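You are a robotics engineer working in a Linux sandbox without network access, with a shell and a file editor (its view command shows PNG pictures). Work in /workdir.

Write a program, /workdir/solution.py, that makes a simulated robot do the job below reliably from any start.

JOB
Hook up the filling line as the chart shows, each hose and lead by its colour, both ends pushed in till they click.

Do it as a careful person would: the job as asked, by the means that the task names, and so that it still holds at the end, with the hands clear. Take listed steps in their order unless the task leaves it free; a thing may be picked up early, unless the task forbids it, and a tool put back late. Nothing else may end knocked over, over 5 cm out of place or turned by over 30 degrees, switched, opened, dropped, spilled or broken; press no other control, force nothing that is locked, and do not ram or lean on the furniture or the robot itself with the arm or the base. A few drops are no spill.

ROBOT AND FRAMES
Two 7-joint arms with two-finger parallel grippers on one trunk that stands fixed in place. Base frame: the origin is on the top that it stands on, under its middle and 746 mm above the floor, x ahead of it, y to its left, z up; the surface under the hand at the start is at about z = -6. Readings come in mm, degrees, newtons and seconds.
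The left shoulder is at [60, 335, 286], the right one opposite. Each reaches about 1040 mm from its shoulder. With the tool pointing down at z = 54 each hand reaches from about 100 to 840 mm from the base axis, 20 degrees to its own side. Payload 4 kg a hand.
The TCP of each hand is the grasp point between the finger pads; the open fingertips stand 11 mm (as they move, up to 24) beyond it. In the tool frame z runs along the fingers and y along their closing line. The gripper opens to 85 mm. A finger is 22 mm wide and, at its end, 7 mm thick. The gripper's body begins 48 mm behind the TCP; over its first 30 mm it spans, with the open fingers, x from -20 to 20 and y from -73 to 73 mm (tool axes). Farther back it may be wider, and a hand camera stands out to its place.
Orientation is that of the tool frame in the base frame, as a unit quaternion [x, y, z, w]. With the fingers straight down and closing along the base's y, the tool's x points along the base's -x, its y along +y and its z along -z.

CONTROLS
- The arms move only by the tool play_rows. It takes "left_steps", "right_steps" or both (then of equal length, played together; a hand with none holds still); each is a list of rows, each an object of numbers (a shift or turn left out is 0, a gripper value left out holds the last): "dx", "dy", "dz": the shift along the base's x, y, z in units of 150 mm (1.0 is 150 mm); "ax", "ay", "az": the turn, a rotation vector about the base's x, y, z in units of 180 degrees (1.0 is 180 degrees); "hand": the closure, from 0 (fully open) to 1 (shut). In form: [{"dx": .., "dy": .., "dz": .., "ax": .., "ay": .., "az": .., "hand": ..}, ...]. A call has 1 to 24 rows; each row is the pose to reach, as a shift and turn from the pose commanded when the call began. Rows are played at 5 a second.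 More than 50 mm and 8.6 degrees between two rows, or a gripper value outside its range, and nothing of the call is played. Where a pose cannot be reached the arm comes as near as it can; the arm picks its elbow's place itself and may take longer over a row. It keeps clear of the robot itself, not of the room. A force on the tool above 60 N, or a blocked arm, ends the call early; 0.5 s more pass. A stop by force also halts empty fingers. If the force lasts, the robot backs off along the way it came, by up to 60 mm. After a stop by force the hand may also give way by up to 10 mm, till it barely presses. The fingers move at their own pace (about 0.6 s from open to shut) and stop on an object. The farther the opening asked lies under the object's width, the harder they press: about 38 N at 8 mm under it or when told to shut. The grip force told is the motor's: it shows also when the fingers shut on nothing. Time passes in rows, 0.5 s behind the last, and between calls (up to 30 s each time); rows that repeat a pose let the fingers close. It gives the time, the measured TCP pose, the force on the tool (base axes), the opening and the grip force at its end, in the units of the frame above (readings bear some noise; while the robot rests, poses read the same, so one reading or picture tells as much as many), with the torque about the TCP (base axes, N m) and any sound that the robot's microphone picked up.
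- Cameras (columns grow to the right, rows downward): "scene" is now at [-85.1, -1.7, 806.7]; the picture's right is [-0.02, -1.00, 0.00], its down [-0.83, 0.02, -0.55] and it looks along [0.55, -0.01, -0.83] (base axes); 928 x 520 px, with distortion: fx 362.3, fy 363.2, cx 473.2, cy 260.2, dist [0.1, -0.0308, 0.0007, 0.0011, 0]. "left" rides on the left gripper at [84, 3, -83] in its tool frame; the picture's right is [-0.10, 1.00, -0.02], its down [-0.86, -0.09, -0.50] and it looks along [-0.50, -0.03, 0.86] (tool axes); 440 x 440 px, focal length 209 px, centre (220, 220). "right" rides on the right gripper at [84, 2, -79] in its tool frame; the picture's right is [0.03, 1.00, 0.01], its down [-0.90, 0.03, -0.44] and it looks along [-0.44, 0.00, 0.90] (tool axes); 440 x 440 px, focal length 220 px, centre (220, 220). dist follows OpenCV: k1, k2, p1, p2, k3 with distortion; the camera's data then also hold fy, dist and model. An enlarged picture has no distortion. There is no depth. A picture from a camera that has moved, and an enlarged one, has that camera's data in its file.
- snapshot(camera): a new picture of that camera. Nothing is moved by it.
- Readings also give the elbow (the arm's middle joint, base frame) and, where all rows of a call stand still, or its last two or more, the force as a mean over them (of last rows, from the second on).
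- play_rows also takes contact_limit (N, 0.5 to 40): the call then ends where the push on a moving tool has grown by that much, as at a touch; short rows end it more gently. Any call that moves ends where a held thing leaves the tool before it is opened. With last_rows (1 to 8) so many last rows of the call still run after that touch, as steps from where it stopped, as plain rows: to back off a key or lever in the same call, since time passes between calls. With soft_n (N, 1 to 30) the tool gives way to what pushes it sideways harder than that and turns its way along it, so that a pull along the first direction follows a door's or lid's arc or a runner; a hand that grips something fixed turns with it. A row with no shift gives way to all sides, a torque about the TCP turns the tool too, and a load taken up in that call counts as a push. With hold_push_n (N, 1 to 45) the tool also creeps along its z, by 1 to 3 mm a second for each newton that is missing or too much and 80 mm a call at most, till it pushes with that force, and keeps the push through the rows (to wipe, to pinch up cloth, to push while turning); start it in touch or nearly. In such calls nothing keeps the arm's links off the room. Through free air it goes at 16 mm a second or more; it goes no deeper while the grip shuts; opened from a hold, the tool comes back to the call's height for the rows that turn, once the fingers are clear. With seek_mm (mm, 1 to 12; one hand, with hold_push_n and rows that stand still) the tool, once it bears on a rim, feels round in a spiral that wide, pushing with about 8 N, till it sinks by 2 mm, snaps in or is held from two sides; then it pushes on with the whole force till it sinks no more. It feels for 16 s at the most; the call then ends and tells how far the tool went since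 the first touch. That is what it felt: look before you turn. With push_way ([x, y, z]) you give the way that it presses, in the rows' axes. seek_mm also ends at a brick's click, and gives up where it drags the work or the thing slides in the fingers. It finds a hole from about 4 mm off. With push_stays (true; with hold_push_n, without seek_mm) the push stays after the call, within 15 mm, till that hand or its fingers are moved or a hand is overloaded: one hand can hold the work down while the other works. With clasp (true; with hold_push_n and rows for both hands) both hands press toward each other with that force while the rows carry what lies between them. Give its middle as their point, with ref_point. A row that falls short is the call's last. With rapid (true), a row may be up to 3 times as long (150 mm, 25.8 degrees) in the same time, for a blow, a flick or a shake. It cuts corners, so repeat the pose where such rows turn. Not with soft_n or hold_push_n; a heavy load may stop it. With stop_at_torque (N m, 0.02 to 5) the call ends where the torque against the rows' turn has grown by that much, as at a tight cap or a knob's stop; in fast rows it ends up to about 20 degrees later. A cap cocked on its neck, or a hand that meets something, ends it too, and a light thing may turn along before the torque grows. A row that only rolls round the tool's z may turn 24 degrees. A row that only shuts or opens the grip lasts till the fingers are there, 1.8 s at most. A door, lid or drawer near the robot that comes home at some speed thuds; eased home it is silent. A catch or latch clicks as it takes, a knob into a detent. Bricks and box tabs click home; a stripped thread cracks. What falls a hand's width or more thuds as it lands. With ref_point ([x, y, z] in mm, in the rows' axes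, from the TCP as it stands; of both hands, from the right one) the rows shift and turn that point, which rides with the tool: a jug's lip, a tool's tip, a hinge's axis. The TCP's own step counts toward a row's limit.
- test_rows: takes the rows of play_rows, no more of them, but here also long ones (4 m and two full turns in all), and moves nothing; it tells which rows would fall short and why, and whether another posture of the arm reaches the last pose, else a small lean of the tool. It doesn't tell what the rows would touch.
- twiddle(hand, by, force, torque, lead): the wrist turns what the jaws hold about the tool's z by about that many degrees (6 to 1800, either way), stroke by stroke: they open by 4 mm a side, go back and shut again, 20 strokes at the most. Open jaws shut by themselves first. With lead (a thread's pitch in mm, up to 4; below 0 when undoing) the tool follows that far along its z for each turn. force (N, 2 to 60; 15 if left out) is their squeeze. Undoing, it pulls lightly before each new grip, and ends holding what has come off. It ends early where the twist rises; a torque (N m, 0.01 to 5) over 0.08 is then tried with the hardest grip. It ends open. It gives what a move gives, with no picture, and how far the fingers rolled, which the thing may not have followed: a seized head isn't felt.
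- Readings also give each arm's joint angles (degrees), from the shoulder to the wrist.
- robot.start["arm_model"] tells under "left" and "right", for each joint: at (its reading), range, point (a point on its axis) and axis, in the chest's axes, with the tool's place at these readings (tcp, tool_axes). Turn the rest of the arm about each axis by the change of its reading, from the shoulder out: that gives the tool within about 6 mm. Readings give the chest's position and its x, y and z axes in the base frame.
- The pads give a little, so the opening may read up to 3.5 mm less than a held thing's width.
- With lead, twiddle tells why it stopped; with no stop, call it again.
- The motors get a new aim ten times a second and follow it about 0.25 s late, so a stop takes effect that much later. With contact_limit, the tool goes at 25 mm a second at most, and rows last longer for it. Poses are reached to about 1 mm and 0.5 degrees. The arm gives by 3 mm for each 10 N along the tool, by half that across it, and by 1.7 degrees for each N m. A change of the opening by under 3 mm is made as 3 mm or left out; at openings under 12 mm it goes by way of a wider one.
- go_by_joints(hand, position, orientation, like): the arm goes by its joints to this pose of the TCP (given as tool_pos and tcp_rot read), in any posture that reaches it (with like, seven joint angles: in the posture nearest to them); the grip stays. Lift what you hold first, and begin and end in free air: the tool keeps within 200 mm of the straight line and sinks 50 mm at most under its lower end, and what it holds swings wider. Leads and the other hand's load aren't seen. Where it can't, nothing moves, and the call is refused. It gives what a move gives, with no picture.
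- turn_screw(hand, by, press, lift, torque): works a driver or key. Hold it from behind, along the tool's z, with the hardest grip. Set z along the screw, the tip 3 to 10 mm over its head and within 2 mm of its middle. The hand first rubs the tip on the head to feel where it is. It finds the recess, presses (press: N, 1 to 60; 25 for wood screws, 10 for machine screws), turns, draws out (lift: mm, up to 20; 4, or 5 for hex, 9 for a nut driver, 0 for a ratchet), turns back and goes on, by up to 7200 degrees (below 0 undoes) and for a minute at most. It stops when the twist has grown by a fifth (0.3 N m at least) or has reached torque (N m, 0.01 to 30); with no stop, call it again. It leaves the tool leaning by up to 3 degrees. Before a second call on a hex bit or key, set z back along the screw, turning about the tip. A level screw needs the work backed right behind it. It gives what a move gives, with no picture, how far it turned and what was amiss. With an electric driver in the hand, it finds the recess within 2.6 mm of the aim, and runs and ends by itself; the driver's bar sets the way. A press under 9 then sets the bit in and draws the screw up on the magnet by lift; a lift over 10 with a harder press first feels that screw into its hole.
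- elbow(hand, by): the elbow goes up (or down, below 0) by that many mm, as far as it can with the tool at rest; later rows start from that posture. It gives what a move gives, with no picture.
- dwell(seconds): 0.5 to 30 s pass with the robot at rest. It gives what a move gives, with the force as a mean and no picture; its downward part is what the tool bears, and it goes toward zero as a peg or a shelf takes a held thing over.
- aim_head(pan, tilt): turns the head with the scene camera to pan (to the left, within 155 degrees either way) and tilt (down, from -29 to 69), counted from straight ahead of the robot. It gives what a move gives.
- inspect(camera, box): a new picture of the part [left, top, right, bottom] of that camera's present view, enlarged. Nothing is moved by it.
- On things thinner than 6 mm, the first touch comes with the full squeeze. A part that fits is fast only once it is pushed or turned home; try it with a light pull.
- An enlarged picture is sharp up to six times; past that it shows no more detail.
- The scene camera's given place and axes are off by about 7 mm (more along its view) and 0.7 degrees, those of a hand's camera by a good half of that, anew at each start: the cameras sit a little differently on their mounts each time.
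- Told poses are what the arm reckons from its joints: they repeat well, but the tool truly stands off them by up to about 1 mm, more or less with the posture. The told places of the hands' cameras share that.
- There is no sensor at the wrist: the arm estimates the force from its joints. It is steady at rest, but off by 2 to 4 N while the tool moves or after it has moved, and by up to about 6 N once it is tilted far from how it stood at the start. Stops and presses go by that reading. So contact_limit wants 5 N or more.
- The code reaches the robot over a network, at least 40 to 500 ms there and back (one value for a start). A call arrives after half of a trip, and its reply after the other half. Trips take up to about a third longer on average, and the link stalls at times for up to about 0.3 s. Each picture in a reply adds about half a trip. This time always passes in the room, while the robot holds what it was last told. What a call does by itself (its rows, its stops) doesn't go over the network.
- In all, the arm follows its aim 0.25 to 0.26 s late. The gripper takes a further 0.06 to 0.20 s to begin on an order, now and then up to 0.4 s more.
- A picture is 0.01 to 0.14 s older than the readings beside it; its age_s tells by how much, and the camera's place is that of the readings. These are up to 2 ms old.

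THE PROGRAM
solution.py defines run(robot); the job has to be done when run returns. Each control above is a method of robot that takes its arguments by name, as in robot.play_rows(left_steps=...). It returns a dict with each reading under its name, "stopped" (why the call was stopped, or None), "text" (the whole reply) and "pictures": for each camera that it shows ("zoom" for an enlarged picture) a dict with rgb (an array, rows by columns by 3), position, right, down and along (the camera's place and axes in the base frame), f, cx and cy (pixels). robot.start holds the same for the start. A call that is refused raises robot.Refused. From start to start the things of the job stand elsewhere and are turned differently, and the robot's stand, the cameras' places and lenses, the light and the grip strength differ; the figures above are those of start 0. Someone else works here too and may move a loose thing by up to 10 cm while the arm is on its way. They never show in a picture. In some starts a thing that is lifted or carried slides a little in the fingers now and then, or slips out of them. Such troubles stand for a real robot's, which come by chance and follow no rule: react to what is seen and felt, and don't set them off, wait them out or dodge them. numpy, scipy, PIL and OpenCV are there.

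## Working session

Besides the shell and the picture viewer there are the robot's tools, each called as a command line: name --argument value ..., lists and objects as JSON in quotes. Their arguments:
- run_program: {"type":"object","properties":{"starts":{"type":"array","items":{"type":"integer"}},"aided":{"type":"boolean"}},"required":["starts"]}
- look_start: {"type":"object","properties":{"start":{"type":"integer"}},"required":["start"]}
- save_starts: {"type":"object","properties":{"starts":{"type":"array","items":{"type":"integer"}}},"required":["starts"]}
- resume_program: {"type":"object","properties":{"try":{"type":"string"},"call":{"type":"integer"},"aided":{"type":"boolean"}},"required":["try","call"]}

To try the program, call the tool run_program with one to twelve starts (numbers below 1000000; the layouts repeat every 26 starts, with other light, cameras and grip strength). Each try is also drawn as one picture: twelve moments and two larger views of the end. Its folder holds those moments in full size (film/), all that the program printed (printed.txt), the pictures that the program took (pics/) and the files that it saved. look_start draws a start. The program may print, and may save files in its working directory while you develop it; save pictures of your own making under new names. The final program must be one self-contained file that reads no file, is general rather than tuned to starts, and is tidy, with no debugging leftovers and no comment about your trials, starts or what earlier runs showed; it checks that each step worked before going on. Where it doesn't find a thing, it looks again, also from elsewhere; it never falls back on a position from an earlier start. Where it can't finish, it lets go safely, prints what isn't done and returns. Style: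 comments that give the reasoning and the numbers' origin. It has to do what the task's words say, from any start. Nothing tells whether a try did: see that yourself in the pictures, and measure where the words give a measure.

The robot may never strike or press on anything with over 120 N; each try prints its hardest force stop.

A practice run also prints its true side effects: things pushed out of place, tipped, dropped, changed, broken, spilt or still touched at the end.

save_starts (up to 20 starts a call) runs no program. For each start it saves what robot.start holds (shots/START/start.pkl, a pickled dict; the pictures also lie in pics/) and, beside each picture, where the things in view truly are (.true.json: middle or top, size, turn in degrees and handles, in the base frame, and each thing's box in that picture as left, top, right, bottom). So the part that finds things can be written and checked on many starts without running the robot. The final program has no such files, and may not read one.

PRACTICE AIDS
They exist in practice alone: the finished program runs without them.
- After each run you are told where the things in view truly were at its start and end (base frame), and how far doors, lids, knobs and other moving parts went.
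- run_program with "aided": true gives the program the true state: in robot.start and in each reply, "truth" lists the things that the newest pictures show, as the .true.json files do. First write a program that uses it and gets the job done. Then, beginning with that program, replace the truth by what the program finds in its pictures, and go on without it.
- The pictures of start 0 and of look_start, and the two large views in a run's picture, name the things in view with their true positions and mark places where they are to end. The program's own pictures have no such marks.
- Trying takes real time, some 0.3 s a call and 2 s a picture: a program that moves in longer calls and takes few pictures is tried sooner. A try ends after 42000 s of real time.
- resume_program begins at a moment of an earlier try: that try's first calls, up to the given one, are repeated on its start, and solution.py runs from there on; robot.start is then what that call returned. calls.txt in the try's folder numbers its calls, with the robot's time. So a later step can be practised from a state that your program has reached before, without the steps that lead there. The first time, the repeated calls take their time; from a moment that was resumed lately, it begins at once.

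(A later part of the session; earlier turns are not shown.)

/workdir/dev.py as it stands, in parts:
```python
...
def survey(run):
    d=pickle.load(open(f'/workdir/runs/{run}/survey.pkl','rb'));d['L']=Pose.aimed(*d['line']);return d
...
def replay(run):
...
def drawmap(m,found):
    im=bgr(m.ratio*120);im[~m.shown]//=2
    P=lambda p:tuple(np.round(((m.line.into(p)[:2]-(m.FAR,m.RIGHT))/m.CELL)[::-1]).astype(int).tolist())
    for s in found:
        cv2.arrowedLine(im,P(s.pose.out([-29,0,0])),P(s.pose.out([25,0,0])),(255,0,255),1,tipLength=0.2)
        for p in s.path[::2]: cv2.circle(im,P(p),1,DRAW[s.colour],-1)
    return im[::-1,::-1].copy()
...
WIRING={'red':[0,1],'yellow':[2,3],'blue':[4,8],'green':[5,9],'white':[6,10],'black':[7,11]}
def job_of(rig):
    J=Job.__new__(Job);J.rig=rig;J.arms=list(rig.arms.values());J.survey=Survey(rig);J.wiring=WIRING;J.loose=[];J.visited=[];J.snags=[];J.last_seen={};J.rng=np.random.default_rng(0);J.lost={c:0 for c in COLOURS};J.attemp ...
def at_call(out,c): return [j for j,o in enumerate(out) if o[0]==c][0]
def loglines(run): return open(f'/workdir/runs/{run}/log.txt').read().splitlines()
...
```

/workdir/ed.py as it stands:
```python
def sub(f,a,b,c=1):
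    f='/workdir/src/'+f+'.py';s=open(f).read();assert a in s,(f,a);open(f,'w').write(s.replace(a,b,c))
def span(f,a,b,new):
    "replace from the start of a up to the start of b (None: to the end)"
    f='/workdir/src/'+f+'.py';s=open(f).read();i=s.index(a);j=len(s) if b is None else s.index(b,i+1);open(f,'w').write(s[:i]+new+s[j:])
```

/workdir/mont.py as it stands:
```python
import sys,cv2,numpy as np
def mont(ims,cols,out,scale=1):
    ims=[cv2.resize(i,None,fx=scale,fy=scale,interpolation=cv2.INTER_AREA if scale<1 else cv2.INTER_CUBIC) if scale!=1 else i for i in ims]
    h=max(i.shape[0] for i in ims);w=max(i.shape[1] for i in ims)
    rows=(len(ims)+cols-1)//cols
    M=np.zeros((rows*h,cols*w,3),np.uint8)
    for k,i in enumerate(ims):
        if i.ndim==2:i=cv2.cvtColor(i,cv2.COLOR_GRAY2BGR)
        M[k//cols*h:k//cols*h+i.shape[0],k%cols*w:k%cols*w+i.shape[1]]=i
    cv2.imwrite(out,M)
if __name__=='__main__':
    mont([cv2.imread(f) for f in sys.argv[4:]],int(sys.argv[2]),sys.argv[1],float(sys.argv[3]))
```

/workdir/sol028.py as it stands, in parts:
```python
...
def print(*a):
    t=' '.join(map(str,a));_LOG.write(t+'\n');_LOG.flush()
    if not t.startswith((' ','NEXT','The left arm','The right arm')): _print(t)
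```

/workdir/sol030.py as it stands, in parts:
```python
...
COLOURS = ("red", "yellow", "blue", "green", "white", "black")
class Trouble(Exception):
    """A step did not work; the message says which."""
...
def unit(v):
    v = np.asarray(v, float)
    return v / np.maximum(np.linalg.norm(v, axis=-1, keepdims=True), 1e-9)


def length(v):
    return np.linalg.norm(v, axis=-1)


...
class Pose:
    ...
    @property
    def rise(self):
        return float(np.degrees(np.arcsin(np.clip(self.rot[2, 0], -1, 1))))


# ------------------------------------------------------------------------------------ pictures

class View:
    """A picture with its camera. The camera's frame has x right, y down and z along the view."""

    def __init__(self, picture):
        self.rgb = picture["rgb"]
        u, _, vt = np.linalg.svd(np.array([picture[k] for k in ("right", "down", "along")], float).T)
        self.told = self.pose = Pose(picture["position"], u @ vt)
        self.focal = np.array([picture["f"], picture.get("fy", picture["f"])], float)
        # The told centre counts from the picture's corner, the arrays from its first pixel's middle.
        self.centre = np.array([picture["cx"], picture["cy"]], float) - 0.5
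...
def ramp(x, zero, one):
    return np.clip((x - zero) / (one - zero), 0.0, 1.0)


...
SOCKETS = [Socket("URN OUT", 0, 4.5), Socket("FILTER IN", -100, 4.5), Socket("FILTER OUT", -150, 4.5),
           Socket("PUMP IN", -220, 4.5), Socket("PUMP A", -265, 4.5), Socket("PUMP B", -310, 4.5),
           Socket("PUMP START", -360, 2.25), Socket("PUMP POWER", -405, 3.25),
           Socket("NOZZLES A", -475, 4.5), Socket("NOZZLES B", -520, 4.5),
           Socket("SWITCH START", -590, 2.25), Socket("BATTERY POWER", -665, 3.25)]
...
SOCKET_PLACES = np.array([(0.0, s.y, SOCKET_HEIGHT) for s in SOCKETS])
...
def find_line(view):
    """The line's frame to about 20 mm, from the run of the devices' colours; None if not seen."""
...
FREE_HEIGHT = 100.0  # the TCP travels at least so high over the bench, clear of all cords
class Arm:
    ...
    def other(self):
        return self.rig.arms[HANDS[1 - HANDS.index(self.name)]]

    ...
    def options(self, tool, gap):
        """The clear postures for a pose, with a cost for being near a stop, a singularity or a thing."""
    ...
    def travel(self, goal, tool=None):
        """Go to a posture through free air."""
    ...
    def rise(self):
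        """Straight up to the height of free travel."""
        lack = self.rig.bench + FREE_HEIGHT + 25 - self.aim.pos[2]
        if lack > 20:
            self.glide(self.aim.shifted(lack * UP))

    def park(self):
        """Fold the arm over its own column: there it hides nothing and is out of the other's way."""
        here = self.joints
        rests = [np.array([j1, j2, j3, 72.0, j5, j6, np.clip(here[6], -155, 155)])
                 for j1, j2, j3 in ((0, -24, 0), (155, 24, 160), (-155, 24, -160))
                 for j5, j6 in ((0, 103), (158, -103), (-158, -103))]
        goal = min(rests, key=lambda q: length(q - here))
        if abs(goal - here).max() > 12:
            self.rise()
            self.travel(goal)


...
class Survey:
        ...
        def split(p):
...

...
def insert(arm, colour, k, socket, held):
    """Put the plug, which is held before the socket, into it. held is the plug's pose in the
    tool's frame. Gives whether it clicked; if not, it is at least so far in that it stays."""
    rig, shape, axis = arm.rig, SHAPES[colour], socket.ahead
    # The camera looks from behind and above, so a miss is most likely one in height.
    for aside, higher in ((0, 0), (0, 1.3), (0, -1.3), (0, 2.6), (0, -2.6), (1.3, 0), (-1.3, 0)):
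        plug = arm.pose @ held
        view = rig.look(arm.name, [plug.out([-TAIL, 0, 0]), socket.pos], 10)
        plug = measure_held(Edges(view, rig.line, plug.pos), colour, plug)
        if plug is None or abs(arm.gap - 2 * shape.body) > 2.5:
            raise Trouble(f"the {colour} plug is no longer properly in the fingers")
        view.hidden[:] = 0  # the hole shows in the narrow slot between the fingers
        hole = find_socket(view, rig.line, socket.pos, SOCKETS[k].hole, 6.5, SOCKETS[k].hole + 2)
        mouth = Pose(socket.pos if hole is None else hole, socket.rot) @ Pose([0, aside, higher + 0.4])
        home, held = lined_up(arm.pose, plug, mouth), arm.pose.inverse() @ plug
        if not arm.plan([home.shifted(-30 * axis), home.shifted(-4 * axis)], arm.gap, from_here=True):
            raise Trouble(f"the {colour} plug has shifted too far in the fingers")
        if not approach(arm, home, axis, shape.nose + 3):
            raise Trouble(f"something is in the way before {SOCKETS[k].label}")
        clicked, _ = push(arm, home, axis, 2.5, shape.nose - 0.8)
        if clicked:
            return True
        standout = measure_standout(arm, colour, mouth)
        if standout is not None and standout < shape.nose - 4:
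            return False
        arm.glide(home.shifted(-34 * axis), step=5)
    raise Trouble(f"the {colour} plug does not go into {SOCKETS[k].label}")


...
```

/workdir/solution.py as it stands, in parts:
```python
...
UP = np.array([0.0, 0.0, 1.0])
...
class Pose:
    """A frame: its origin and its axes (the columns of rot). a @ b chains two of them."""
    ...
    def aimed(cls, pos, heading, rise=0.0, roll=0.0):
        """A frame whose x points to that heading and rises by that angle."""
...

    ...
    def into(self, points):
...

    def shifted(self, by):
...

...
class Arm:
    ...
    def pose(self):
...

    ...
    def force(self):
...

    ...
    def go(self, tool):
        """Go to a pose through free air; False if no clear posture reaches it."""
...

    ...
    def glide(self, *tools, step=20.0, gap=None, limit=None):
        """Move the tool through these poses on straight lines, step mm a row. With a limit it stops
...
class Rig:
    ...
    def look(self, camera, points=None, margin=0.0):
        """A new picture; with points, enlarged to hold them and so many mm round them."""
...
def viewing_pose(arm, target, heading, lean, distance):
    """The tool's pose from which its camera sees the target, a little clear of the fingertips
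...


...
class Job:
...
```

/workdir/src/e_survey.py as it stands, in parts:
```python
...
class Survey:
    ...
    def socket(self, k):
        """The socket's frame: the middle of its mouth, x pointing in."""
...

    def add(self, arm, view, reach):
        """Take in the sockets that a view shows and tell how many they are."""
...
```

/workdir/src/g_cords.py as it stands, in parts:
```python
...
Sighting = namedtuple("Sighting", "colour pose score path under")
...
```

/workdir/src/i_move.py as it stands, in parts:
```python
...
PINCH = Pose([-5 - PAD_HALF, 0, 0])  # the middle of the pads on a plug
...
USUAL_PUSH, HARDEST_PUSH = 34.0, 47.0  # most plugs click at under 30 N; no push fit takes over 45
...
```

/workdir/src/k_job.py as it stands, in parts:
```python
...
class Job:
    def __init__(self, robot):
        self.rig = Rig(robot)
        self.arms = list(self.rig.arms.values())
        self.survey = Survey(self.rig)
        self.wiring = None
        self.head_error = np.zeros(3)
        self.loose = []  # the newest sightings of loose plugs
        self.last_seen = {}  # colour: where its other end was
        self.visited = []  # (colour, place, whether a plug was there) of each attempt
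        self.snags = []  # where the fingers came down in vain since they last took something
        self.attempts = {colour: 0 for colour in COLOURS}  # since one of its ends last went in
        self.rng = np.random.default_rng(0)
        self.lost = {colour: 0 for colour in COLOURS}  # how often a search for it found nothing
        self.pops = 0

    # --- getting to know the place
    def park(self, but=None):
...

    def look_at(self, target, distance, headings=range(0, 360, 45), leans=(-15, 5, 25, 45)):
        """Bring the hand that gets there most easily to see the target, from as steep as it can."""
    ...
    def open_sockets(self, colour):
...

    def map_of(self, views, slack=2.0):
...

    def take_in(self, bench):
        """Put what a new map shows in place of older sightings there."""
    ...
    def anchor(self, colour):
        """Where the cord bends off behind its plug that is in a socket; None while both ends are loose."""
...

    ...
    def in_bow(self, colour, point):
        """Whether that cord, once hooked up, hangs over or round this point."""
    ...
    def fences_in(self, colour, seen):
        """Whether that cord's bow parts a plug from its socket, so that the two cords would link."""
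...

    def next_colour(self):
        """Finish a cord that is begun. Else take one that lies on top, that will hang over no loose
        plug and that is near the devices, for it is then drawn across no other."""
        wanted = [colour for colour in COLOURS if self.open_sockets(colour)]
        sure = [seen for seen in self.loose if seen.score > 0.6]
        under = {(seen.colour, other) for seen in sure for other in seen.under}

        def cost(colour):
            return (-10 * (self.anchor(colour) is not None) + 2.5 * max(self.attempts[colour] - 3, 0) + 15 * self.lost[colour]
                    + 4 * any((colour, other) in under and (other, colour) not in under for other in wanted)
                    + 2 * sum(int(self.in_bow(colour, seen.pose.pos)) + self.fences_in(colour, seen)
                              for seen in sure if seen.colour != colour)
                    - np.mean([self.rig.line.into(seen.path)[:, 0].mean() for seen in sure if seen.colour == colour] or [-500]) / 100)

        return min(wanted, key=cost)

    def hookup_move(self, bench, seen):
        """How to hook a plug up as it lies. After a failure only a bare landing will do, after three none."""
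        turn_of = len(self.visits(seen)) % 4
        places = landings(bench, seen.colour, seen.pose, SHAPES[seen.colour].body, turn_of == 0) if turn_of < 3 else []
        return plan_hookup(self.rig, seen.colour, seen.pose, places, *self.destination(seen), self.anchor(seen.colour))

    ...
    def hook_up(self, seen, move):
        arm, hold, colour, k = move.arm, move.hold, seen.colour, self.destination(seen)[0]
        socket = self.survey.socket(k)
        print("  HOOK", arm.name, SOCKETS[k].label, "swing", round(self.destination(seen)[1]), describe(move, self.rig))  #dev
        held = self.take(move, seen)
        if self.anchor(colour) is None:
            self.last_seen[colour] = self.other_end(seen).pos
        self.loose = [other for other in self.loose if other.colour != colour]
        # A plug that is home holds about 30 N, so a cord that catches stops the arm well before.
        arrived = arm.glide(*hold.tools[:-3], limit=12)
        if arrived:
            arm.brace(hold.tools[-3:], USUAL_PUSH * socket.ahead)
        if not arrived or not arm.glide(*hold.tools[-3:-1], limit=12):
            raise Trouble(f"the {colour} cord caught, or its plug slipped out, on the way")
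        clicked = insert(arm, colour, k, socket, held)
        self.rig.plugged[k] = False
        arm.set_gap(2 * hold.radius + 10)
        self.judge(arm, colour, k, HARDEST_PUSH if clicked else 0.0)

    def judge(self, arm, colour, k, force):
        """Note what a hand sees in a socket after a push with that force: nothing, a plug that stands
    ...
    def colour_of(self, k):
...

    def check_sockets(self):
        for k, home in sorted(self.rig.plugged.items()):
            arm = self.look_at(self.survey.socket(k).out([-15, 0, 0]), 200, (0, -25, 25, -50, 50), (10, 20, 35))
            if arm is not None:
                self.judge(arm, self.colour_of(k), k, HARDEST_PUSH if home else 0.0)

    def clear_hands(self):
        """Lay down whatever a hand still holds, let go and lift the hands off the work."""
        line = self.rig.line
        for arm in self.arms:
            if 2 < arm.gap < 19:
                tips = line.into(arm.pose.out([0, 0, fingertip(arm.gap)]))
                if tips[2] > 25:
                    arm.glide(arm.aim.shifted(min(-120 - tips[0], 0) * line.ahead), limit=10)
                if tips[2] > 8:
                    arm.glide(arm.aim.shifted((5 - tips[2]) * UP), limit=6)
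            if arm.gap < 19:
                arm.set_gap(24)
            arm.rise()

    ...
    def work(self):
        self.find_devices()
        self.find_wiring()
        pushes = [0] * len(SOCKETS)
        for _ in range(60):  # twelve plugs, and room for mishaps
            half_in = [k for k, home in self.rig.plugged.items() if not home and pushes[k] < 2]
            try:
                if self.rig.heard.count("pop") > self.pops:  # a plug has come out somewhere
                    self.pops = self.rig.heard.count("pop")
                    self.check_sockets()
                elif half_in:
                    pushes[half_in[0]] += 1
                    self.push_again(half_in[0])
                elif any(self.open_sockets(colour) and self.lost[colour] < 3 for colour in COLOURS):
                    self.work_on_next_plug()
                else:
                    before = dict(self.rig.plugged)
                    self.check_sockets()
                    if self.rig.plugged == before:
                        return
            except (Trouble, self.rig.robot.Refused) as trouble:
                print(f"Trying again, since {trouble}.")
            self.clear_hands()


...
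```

View /workdir/v/a.png

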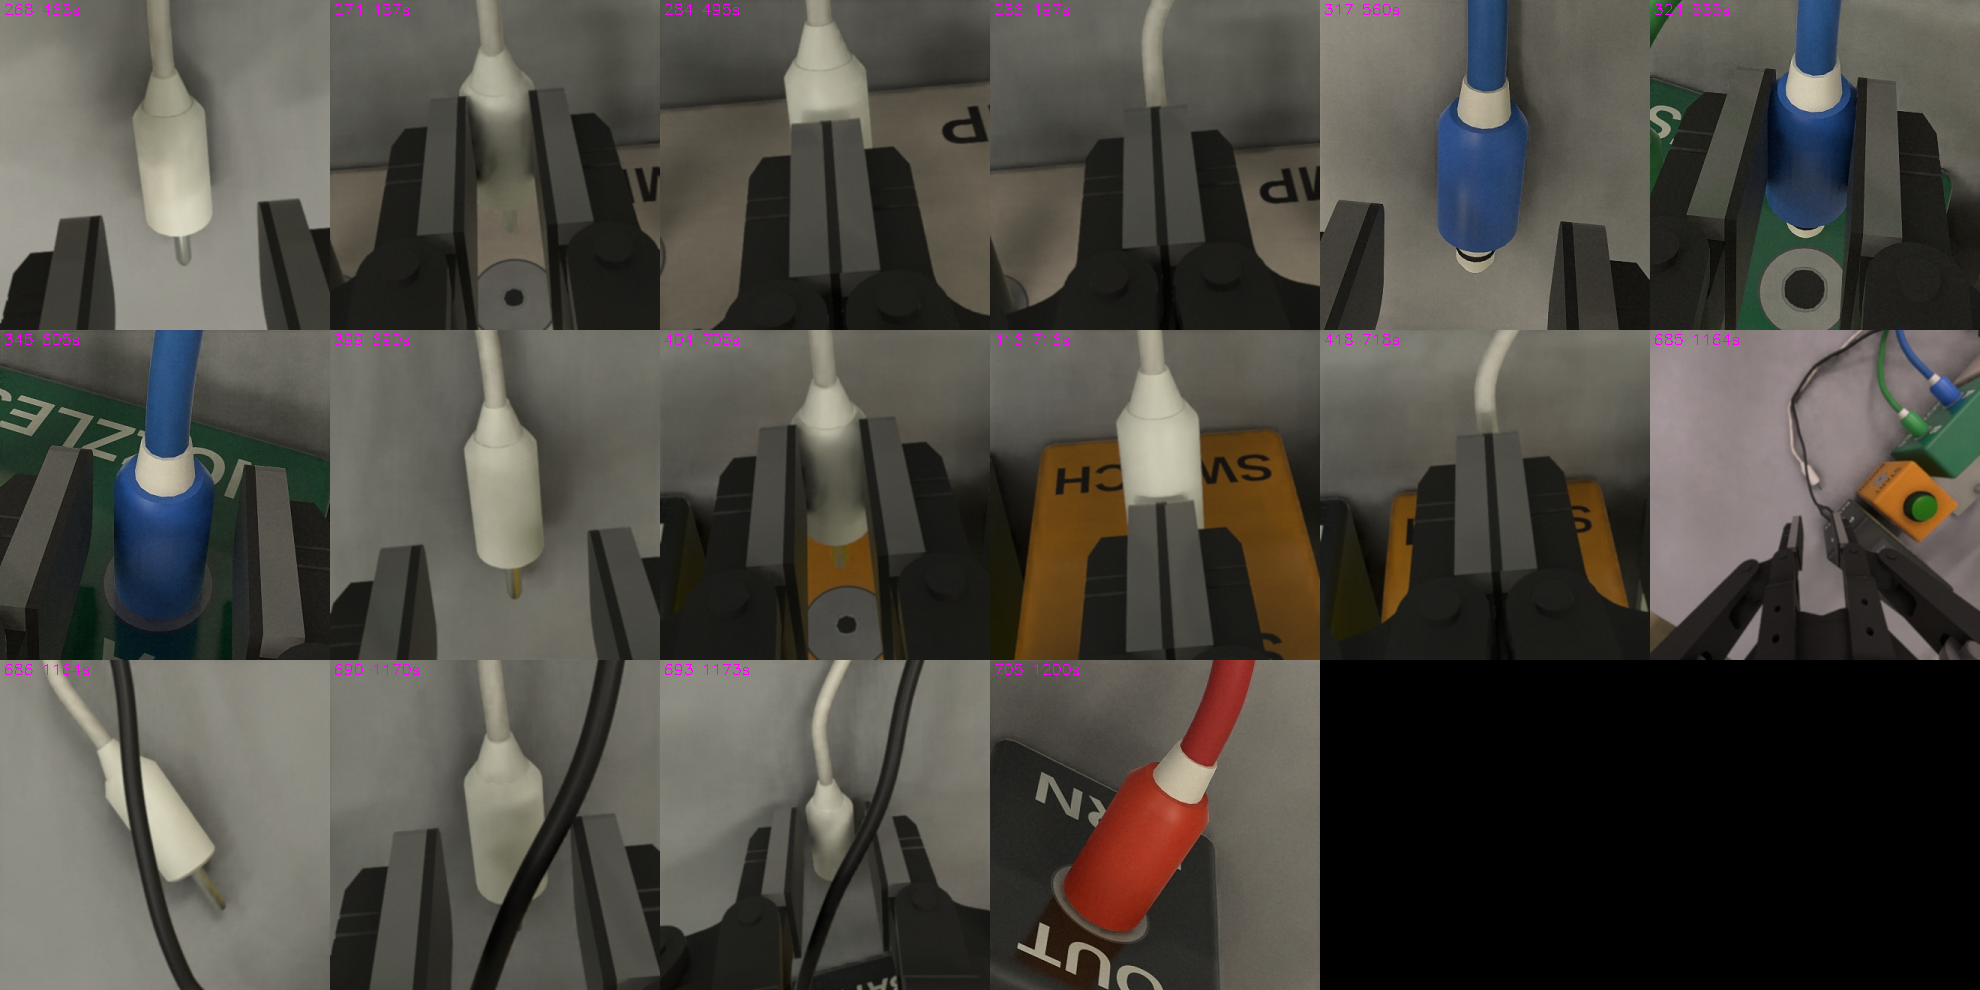

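```bash
cd /workdir && cat > mkprobe.py <<'E'
import pickle,sys,numpy as np,subprocess
def probe(body,ref='028_start2014'):
    base=subprocess.check_output("cat /workdir/src/*.py | grep -v '  #dev$'",shell=True,text=True)
    d=pickle.load(open(f'/workdir/runs/{ref}/survey.pkl','rb'));am=pickle.load(open(f'/workdir/runs/{ref}/log.pkl','rb'))[0][2]['arm_model']
    open('/workdir/solution.py','w').write(base+f'''

def run(robot):
    st=robot.start
    st.setdefault("arm_model",{am!r})
    st["pictures"]={{c:robot.snapshot(camera=c)["pictures"][c] for c in ("left","right","scene")}}
    job=Job(robot);rig=job.rig
    rig.line=Pose.aimed({np.array(d['line'][0]).tolist()},{float(d['line'][1])})
    r=rig.arms["right"];l=rig.arms["left"]
    def tell(a,what=""): print(what,rig.line.into(a.pose.pos).round(),(a.force@rig.line.rot).round(),round(a.gap),rig.heard[-30:])
'''+body)
E
python3 - <<'E'
from mkprobe import *
probe('''
    tell(r)
    rig.look("scene",r.pose.pos-30*UP,110)
    for heading,lean,dist in ((-70,52,300),):
        for dd in (0,60,120):
            if l.go(viewing_pose(l,r.pose.pos,rig.line.heading+heading,lean,dist+dd)):
                rig.look("left",r.pose.pos,90);break
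    print(r.glide(r.aim.shifted(90*UP),limit=8));tell(r,"up")
    rig.look("scene",r.pose.pos-30*UP,110)
''')
E
```

```text
(no output)
```

resume_program --try "030_start3028" --call 699

```text
start 3028: the program ran to its end; ended at 1200 s after 10 calls; force stops 0; side effects: black lead is still touched; picture: runs/031_start3028/film.png
truly, at the start (base frame, mm): red hose middle [382.0, 65.0, -2.0]; red coupler middle [322.0, 167.0, 1.0], turned -149.0 degrees; red coupler middle [418.0, -49.0, 1.0], turned 11.0 degrees; yellow hose middle [347.0, 104.0, 2.0]; yellow coupler middle [356.0, 218.0, 1.0], turned 178.0 degrees; yellow coupler middle [351.0, -11.0, 1.0], turned 1.0 degrees; blue hose middle [178.0, -39.0, -3.0]; blue coupler middle [215.0, 138.0, 1.0], turned -1.0 degrees; blue coupler middle [136.0, -214.0, 1.0], turned 145.0 degrees; green hose middle [303.0, -541.0, -3.0]; green coupler middle [357.0, -370.0, 1.0], turned 172.0 degrees; green coupler middle [214.0, -695.0, 1.0], turned -32.0 degrees; white lead middle [391.0, -229.0, -4.0]; white plug middle [268.0, -93.0, 0.0], turned -107.0 degrees; white plug middle [429.0, -409.0, 0.0], turned -16.0 degrees; black lead middle [276.0, -298.0, -4.0]
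truly, at the end (base frame, mm): red hose middle [415.0, 67.0, 34.0]; red coupler middle [480.0, 123.0, 39.0], turned -95.0 degrees; red coupler middle [478.0, 23.0, 39.0], turned 97.0 degrees; yellow hose middle [419.0, -62.0, 21.0]; yellow coupler middle [478.0, -26.0, 39.0], turned -91.0 degrees; yellow coupler middle [476.0, -97.0, 38.0], turned -91.0 degrees; blue hose middle [395.0, -252.0, 49.0]; blue coupler middle [473.0, -351.0, 39.0], turned 88.0 degrees; green hose middle [394.0, -285.0, 19.0]; green coupler middle [471.0, -396.0, 38.0], turned 102.0 degrees; white lead middle [343.0, -377.0, 4.0]; white plug middle [365.0, -516.0, 1.0], turned 44.0 degrees; black lead middle [391.0, -428.0, 72.0]; black plug middle [466.0, -540.0, 41.0], turned -77.0 degrees
 [-123. -641.  125.] [12. -1. -6.] 24 
False
up [-119. -641.  141.] [ 8.  0. -5.] 24
```

```bash
cd /workdir && cp sol030.py solution.py && rm -f v/a.png && cat > lastz.py <<'E'
import cv2,glob,sys,os,numpy as np
fs=sorted(glob.glob(f'/workdir/runs/{sys.argv[1]}/pics/*zoom*.png'),key=lambda p:int(os.path.basename(p).split('_')[0]))[-int(sys.argv[2]):]
ims=[cv2.imread(f) for f in fs]
ims=[i[:,(i.shape[1]-min(i.shape[1],int(1.2*i.shape[0])))//2:][:,:int(1.2*i.shape[0])] for i in ims]
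h=int(sys.argv[3]) if len(sys.argv)>3 else 520
ims=[cv2.resize(i,None,fx=h/i.shape[0],fy=h/i.shape[0]) for i in ims]
cv2.imwrite('/workdir/v/a.png',np.clip((np.hstack(ims)/255.)**0.6*255,0,255).astype(np.uint8))
E
python3 lastz.py 031_start3028 3
```

```text
(no output)
```

View /workdir/v/a.png

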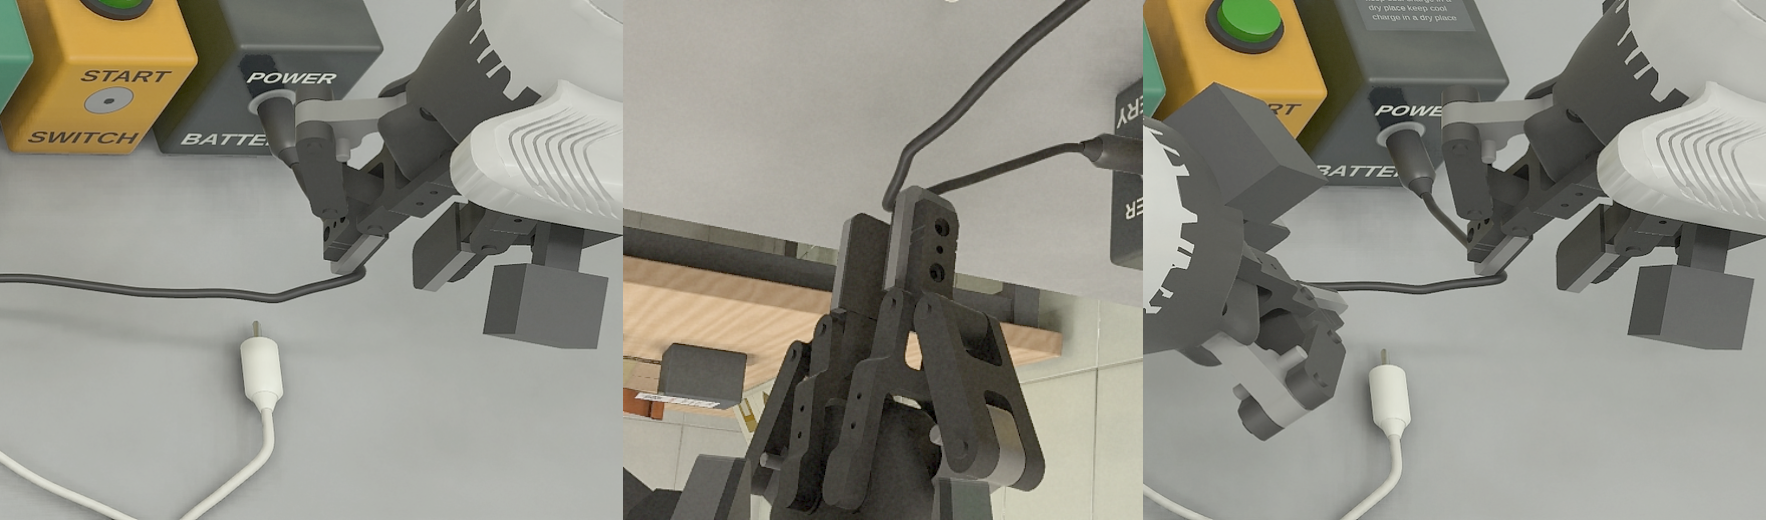

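```bash
cd /workdir && python3 - <<'E'
import pickle,glob,numpy as np
R=[]
for f in sorted(glob.glob('/workdir/runs/02[34578]_*/log.pkl')):
    log=pickle.load(open(f,'rb'))
    for i,(n,a,r) in enumerate(log):
        if n=='play_rows' and 'contact_limit' not in a:
            h='left' if 'left_steps' in a else 'right';row=a[h+'_steps'][-1]
            if abs(row['dx'])+abs(row['dy'])<1e-6 and row['dz']>0.13:
                R.append((np.linalg.norm(r[h+'_wrist_force']),f.split('/')[3],i,r[h+'_wrist_force']))
R.sort(reverse=True);print(len(R),np.percentile([r[0] for r in R],[50,90,99]));print(*R[:8],sep='\n')
E
python3 - <<'E'
from mkprobe import *
probe('''
    tell(r)
    for n in range(3):
        pull=unit(r.force)
        print(r.glide(r.aim.shifted(25*pull),limit=8));tell(r,"yield")
        if n==0: rig.look("scene",r.pose.pos-30*UP,110)
        ok=r.glide(r.aim.shifted(50*UP),limit=8);tell(r,"up")
        if n==0: rig.look("scene",r.pose.pos-30*UP,110)
        if ok and length(r.force)<6: break
    rig.look("scene",r.pose.pos-30*UP,110)
''')
E
```

```text
681 [1.77200451 3.11929479 4.15929302]
(np.float64(4.944694126030447), '023_start7', 75, [2.2, 1.9, -4.0])
(np.float64(4.78539444560216), '027_start1026', 195, [3.3, -2.4, -2.5])
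(np.float64(4.610856753359402), '024_start15', 72, [2.6, -1.5, -3.5])
(np.float64(4.352011029397789), '024_start19', 396, [-0.3, -4.2, 1.1])
(np.float64(4.328972164382672), '028_start2008', 377, [-0.7, 1.5, -4.0])
(np.float64(4.221374183841086), '024_start6', 320, [-0.7, -3.8, -1.7])
(np.float64(4.192851058647326), '023_start9', 372, [-1.1, 3.1, -2.6])
(np.float64(4.150903516103451), '023_start6', 143, [1.1, -3.9, -0.9])
```

resume_program --try "030_start3028" --call 699

```text
start 3028: the program ran to its end; ended at 1193 s after 8 calls; force stops 0; side effects: none; picture: runs/032_start3028/film.png
truly, at the start (base frame, mm): red hose middle [382.0, 65.0, -2.0]; red coupler middle [322.0, 167.0, 1.0], turned -149.0 degrees; red coupler middle [418.0, -49.0, 1.0], turned 11.0 degrees; yellow hose middle [347.0, 104.0, 2.0]; yellow coupler middle [356.0, 218.0, 1.0], turned 178.0 degrees; yellow coupler middle [351.0, -11.0, 1.0], turned 1.0 degrees; blue hose middle [178.0, -39.0, -3.0]; blue coupler middle [215.0, 138.0, 1.0], turned -1.0 degrees; blue coupler middle [136.0, -214.0, 1.0], turned 145.0 degrees; green hose middle [303.0, -541.0, -3.0]; green coupler middle [357.0, -370.0, 1.0], turned 172.0 degrees; green coupler middle [214.0, -695.0, 1.0], turned -32.0 degrees; white lead middle [391.0, -229.0, -4.0]; white plug middle [268.0, -93.0, 0.0], turned -107.0 degrees; white plug middle [429.0, -409.0, 0.0], turned -16.0 degrees; black lead middle [276.0, -298.0, -4.0]
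truly, at the end (base frame, mm): red hose middle [415.0, 67.0, 34.0]; red coupler middle [480.0, 123.0, 39.0], turned -95.0 degrees; red coupler middle [478.0, 23.0, 39.0], turned 97.0 degrees; yellow hose middle [419.0, -62.0, 21.0]; yellow coupler middle [478.0, -26.0, 39.0], turned -91.0 degrees; yellow coupler middle [476.0, -97.0, 38.0], turned -91.0 degrees; blue hose middle [392.0, -251.0, 29.0]; blue coupler middle [476.0, -142.0, 39.0], turned 89.0 degrees; blue coupler middle [473.0, -351.0, 39.0], turned 89.0 degrees; green hose middle [394.0, -285.0, 19.0]; green coupler middle [475.0, -187.0, 39.0], turned 69.0 degrees; green coupler middle [471.0, -396.0, 38.0], turned 102.0 degrees; white lead middle [343.0, -377.0, 4.0]; white plug middle [455.0, -232.0, 1.0], turned 151.0 degrees; white plug middle [365.0, -516.0, 1.0], turned 43.0 degrees; black lead middle [379.0, -419.0, 23.0]
 [-123. -641.  125.] [12. -1. -6.] 24 
True
yield [-104. -642.  115.] [1. 2. 1.] 24 
up [-104. -641.  166.] [-0.  2.  2.] 24
```

```bash
cd /workdir && python3 - <<'E'
from ed import *
span('d_kin','    def rise(self):','    def park(self):','''    def rise(self):
        """Straight up to the height of free travel. A cord that has caught on a fingertip stays there
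        only while it is taut, so the hand gives way to any pull over the 5 N that a free hand may read."""
        height = self.rig.bench + FREE_HEIGHT + 25
        if self.aim.pos[2] > height - 20:
            return
        for limit in (8, 8, 8, 12, 20, 35):
            if self.glide(self.aim.shifted((height - self.aim.pos[2]) * UP), limit=limit) and length(self.force) < 6.5:
                return
            slackened = self.aim.shifted(25 * unit(self.force))
            if length(self.force) > 5 and len(self.options(slackened, self.gap)[0]):
                self.glide(slackened, limit=8)
            height += 15

''')
sub('j_plug','''        if clicked:
            return True
''','''        if abs(arm.gap - 2 * shape.body) > 2.5:
            raise Trouble(f"the {colour} plug slipped out of the fingers at {SOCKETS[k].label}")
        if clicked:
            return True
''')
sub('k_job','''        self.pops = 0
''','''        self.doubtful = set()  # the sockets that have to be looked at before anything else is done
        self.pops = 0
''')
sub('k_job','''        clicked = insert(arm, colour, k, socket, held)
''','''        self.doubtful.add(k)  # if the fingers lose the plug now, it may fall or stay in the socket
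        clicked = insert(arm, colour, k, socket, held)
''')
sub('k_job','''        socket = self.survey.socket(k)
        firm, standout =''','''        socket = self.survey.socket(k)
        self.doubtful.discard(k)
        firm, standout =''')
span('k_job','    def check_sockets(self):','    def clear_hands(self):','''    def check_sockets(self, numbers):
        for k in sorted(numbers):
            arm = self.look_at(self.survey.socket(k).out([-15, 0, 0]), 200, (0, -25, 25, -50, 50), (10, 20, 35))
            self.doubtful.discard(k)
            if arm is not None:
                self.judge(arm, self.colour_of(k), k, HARDEST_PUSH if self.rig.plugged.get(k) else 0.0)

''')
span('k_job','            half_in = [k for k','                elif half_in:','''            half_in = [k for k, home in self.rig.plugged.items() if not home and pushes[k] < 3]
            if self.rig.heard.count("pop") > self.pops:  # a plug has come out somewhere
                self.pops = self.rig.heard.count("pop")
                self.doubtful.update(self.rig.plugged)
            try:
                if self.doubtful:
                    self.check_sockets(self.doubtful)
''')
sub('k_job','''                    self.check_sockets()
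                    if self.rig.plugged == before:''','''                    self.check_sockets(range(len(SOCKETS)))
                    if self.rig.plugged == before:''')
E
sed -n '/def work(self)/,/^def run/p' src/k_job.py
rm -f v/a.png; cat > t35.py <<'E'
import dev
from dev import *
rig,out,view=replay('028_start2014');J=job_of(rig)
j=at_call(out,47);m=J.map_of([view(j-1),view(j)],4);J.take_in(m)
for s in J.loose: print(s.colour,rig.line.into(s.pose.pos).round(),round(s.score,2),s.under,round(rig.line.into(s.path)[:,0].mean()))
cv2.imwrite('v/a.png',drawmap(m,J.loose))
E
python3 t35.py
```

```text
    def work(self):
        self.find_devices()
        self.find_wiring()
        pushes = [0] * len(SOCKETS)
        for _ in range(60):  # twelve plugs, and room for mishaps
            half_in = [k for k, home in self.rig.plugged.items() if not home and pushes[k] < 3]
            if self.rig.heard.count("pop") > self.pops:  # a plug has come out somewhere
                self.pops = self.rig.heard.count("pop")
                self.doubtful.update(self.rig.plugged)
            try:
                if self.doubtful:
                    self.check_sockets(self.doubtful)
                elif half_in:
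                    pushes[half_in[0]] += 1
                    self.push_again(half_in[0])
                elif any(self.open_sockets(colour) and self.lost[colour] < 3 for colour in COLOURS):
                    self.work_on_next_plug()
                else:
                    before = dict(self.rig.plugged)
                    self.check_sockets(range(len(SOCKETS)))
                    if self.rig.plugged == before:
                        return
            except (Trouble, self.rig.robot.Refused) as trouble:
                print(f"Trying again, since {trouble}.")
            self.clear_hands()


def run(robot):
red [-174.   53.    8.] 1.0 {'yellow': 10} -108
red [ -61. -182.    8.] 1.0 {} -100
yellow [-134.  110.    8.] 1.0 {} -139
yellow [-131. -146.    8.] 1.0 {} -140
blue [-347. -356.    8.] 1.0 {} -308
blue [-271.   24.    8.] 1.0 {} -305
green [-115. -483.    8.] 1.0 {} -162
white [ -44. -544.    7.] 1.0 {'black': 259} -80
white [-223. -214.    7.] 0.99 {'black': 84} -90
black [-211. -637.    7.] 0.96 {} -212
black [ -92. -254.    7.] 0.95 {} -201
```

View /workdir/v/a.png

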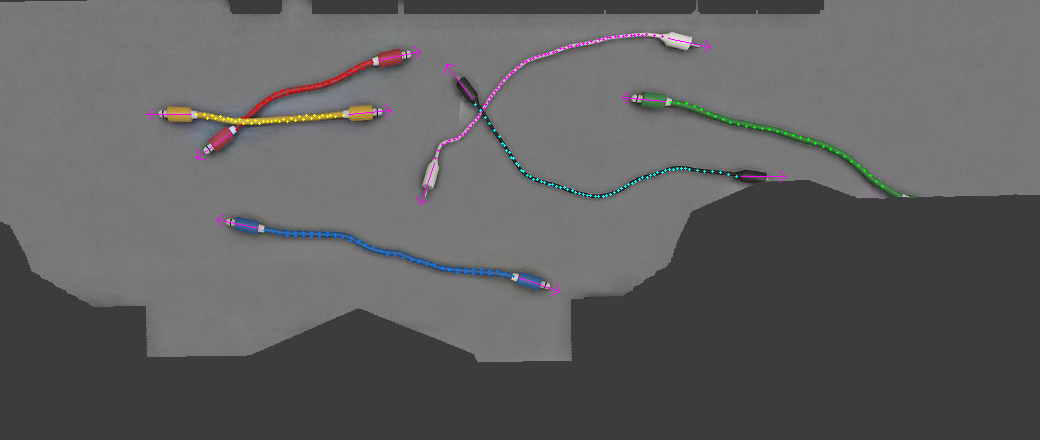

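```bash
cd /workdir && for r in $(ls -d runs/0[12]*_start12 runs/*_start38 runs/*_start1026 runs/028_start2014); do [ -f $r/log.txt ] && echo $r $(grep -E "^NEXT|Trying|  TOW|  HOOK" $r/log.txt | awk '{if($1=="NEXT")printf " %s",$2; else if($1=="TOW")printf "T"; else if($1=="HOOK") printf "H"; else printf "!"}'); done; echo; for r in $(ls -d runs/02[34578]_*); do echo -n "$(( ${r##*start} % 26 )):$(grep -c Trying $r/log.txt)/$(grep -c TOW $r/log.txt) "; done; echo; grep -h "  held" runs/02[34578]*/log.txt | tr -d '[]' | awk '{if($4>1.5||$4<-1.5)print}' | head -20
```

```text
runs/024_start12 greenH greenH black! blackH! blueH blueH yellowH yellowH redH redH whiteH whiteT! whiteT! whiteT whiteH blackH
runs/025_start38 greenH greenH blackH blackH white! white! whiteH whiteH blueH blueH yellowH yellowH redT redH redH
runs/027_start1026 greenH greenH blackH blackH whiteT whiteH whiteH blueH blueH yellowH yellowH redH redH
runs/028_start2014 greenH greenH black! blackT! blackH blackT blackH whiteH whiteT! whiteT! whiteT! whiteT! whiteT! whiteT! whiteT! white! blueH blueH whiteT! redH redH yellowH yellowH whiteT! whiteT! whiteT whiteH

10:1/4 17:1/1 2:0/0 3:1/0 6:5/2 7:2/2 8:0/0 9:1/2 12:4/3 15:0/0 16:0/0 18:0/0 19:1/0 20:0/1 21:0/0 23:1/1 25:2/0 6:3/1 0:0/2 1:0/1 4:1/0 5:0/0 10:7/2 12:2/1 13:4/0 14:0/1 15:0/0 24:0/0 3:0/0 4:1/0 8:0/0 10:1/3 11:0/2 12:0/1 13:0/0 14:2/1 16:0/1 13:15/4 6:1/4 11:0/1 12:13/13 13:0/0 17:0/2 19:1/0 20:1/1 23:0/3 25:0/1 13:1/0 
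  held -14.3   0.2 -10.  h0.0 r-22.0 0.15
  held -1.2  0.1 -2.9 h-0.0 r-5.9 0.44
  held  0.2 -0.2  7.5 h-0.2 r21.4 0.43
  held -17.   -0.1  -8.5 h-0.0 r-17.1 0.06
  held -0.2 -0.6  9.3 h0.0 r25.2 0.45
  held 0.9 0.1 7.3 h0.1 r23.0 0.48
  held  9.1 -0.4  7.1 h0.0 r6.4 0.24
  held -1.  -0.3  8.6 h-0.2 r23.1 0.44
  held 10.1 -0.8  6.  h-0.0 r4.1 0.29
  held -0.3 -0.7  2.  h0.1 r2.7 1.0
  held -18.7  -1.2 -12.  h-0.1 r-30.5 0.22
  held -3.6 -1.  -2.  h0.0 r-6.4 0.14
  held -11.9   0.2 -12.7 h0.0 r-39.6 0.27
  held -0.7  0.1  3.5 h-0.4 r7.1 0.99
  held -11.1   0.3 -13.4 h-0.1 r-39.5 0.36
  held 9.1 0.1 7.5 h-0.1 r4.0 0.39
```

```bash
cd /workdir && cat > t36.py <<'E'
import dev
from dev import *
import sys
cache='/workdir/first_sightings.pkl'
C=pickle.load(open(cache,'rb')) if os.path.exists(cache) else {}
runs={}
for r in sorted(glob.glob('/workdir/runs/02[34578]_*')): runs[int(r.split('start')[1])%26]=os.path.basename(r)
for lay,run in sorted(runs.items()):
    rig,out,view=replay(run);J=job_of(rig)
    if run not in C:
        c=int([l for l in loglines(run) if l.startswith('NEXT')][0].split()[-1])
        js=[j for j,o in enumerate(out) if o[0]<=c and o[1]=='scene']
        by_head=find_line(view(js[0]));middle=SOCKET_PLACES.mean(0);h=view(js[0]).pose.pos
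        true,ray=rig.line.out(middle)-h,by_head.out(middle)-h;err=true-ray*true[2]/ray[2]
        vs=[view(js[-2]),view(js[-1])]
        for v in vs: v.pose=v.pose.shifted(err)
        J.take_in(J.map_of(vs,4));C[run]=[(s.colour,(s.pose.pos,s.pose.rot),s.score,s.path,s.under) for s in J.loose]
    J.loose=[Sighting(a,Pose(*b),c,d,e) for a,b,c,d,e in C[run]]
    near=[(s.colour,round(rig.line.into(s.pose.out([-15,0,0]))[0])) for s in J.loose if rig.line.into(s.pose.out([-15,0,0]))[0]>-80]
    order=[]
    for _ in range(6):
        c=J.next_colour();order.append(c[:3]);rig.plugged.update({k:True for k in WIRING[c]});J.loose=[s for s in J.loose if s.colour!=c]
    print(lay,*order,near)
pickle.dump(C,open(cache,'wb'))
E
python3 t36.py > /tmp/o_old.txt; python3 - <<'E'
from ed import *
span('k_job','    def next_colour(self):','    def hookup_move','''    def next_colour(self):
        """Finish a cord that is begun. Else take one that lies on top, that will hang over no loose
        plug and that is near the devices, for it is then drawn across no other. A plug right before
        the devices is hard to get at once its neighbours are in, so its cord goes early."""
        line, wanted = self.rig.line, [colour for colour in COLOURS if self.open_sockets(colour)]
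        sure = [seen for seen in self.loose if seen.score > 0.6]
        under = {(seen.colour, other) for seen in sure for other in seen.under}

        def cost(colour):
            own = [seen for seen in sure if seen.colour == colour]
            buried = any((colour, other) in under and (other, colour) not in under for other in wanted)
            overhung = sum(int(self.in_bow(colour, (seen.pose @ PINCH).pos)) + self.fences_in(colour, seen)
                           for seen in sure if seen.colour != colour)
            cramped = max([ramp(-line.into((seen.pose @ PINCH).pos)[0], 60, 45) for seen in own], default=0)
            distance = -np.mean([line.into(seen.path)[:, 0].mean() for seen in own] or [-500])
            return (-15 * (self.anchor(colour) is not None) + 3 * max(self.attempts[colour] - 3, 0) + 25 * self.lost[colour]
                    + 4 * buried + 2 * overhung - 5 * cramped + distance / 100)

        return min(wanted, key=cost)

''')
E
python3 t36.py > /tmp/o_new.txt; diff /tmp/o_old.txt /tmp/o_new.txt | grep '^[<>]' | sort -k2,2n -s
```

```text
< 1 whi bla gre blu red yel [('red', -73), ('white', -48)]
> 1 whi bla gre blu yel red [('red', -73), ('white', -48)]
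< 6 red blu gre whi bla yel [('red', -79), ('red', -33), ('white', -66)]
> 6 red blu whi bla gre yel [('red', -79), ('red', -33), ('white', -66)]
< 8 red bla whi yel gre blu [('red', -71), ('red', -50)]
> 8 red whi bla yel gre blu [('red', -71), ('red', -50)]
< 11 whi red bla yel gre blu [('red', -76), ('yellow', -50), ('white', -63)]
> 11 whi bla gre blu red yel [('red', -76), ('yellow', -50), ('white', -63)]
< 12 gre bla whi blu red yel [('red', -75), ('white', -52)]
> 12 gre whi bla blu red yel [('red', -75), ('white', -52)]
< 13 red yel bla whi blu gre [('red', -58), ('yellow', -59)]
> 13 bla whi red yel blu gre [('red', -58), ('yellow', -59)]
< 16 whi bla blu gre red yel [('red', -31), ('red', -51), ('yellow', -25)]
> 16 red yel whi bla blu gre [('red', -31), ('red', -51), ('yellow', -25)]
< 17 red gre whi bla yel blu [('red', -59), ('white', -78), ('white', -41), ('black', -75), ('black', -34)]
> 17 whi bla red gre yel blu [('red', -59), ('white', -78), ('white', -41), ('black', -75), ('black', -34)]
< 20 whi red bla yel gre blu [('red', -49), ('white', -34), ('black', -76)]
> 20 red whi bla yel gre blu [('red', -49), ('white', -34), ('black', -76)]
< 24 red whi bla yel blu gre [('red', -59), ('white', -58), ('black', -49)]
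> 24 whi bla red yel blu gre [('red', -59), ('white', -58), ('black', -49)]
```

```bash
cd /workdir && python3 - <<'E'
from ed import *
old=open('/workdir/src030/k_job.py').read()
span('k_job','    def next_colour(self):','    def hookup_move',old[old.index('    def next_colour(self):'):old.index('    def hookup_move')])
E
diff <(cat src030/*.py) <(cat src/*.py) | grep -c '^[<>]'; python3 t14.py 2>&1 | tail -1 | cut -c1-100; ./build.sh
```

```text
40
4 at [ -99. -350.    7.] h90 lean 10 roll 0 endroll 0 open 20 slide -26 cost 8.7 to [ -70. -405.] Tr
1985 solution.py
```

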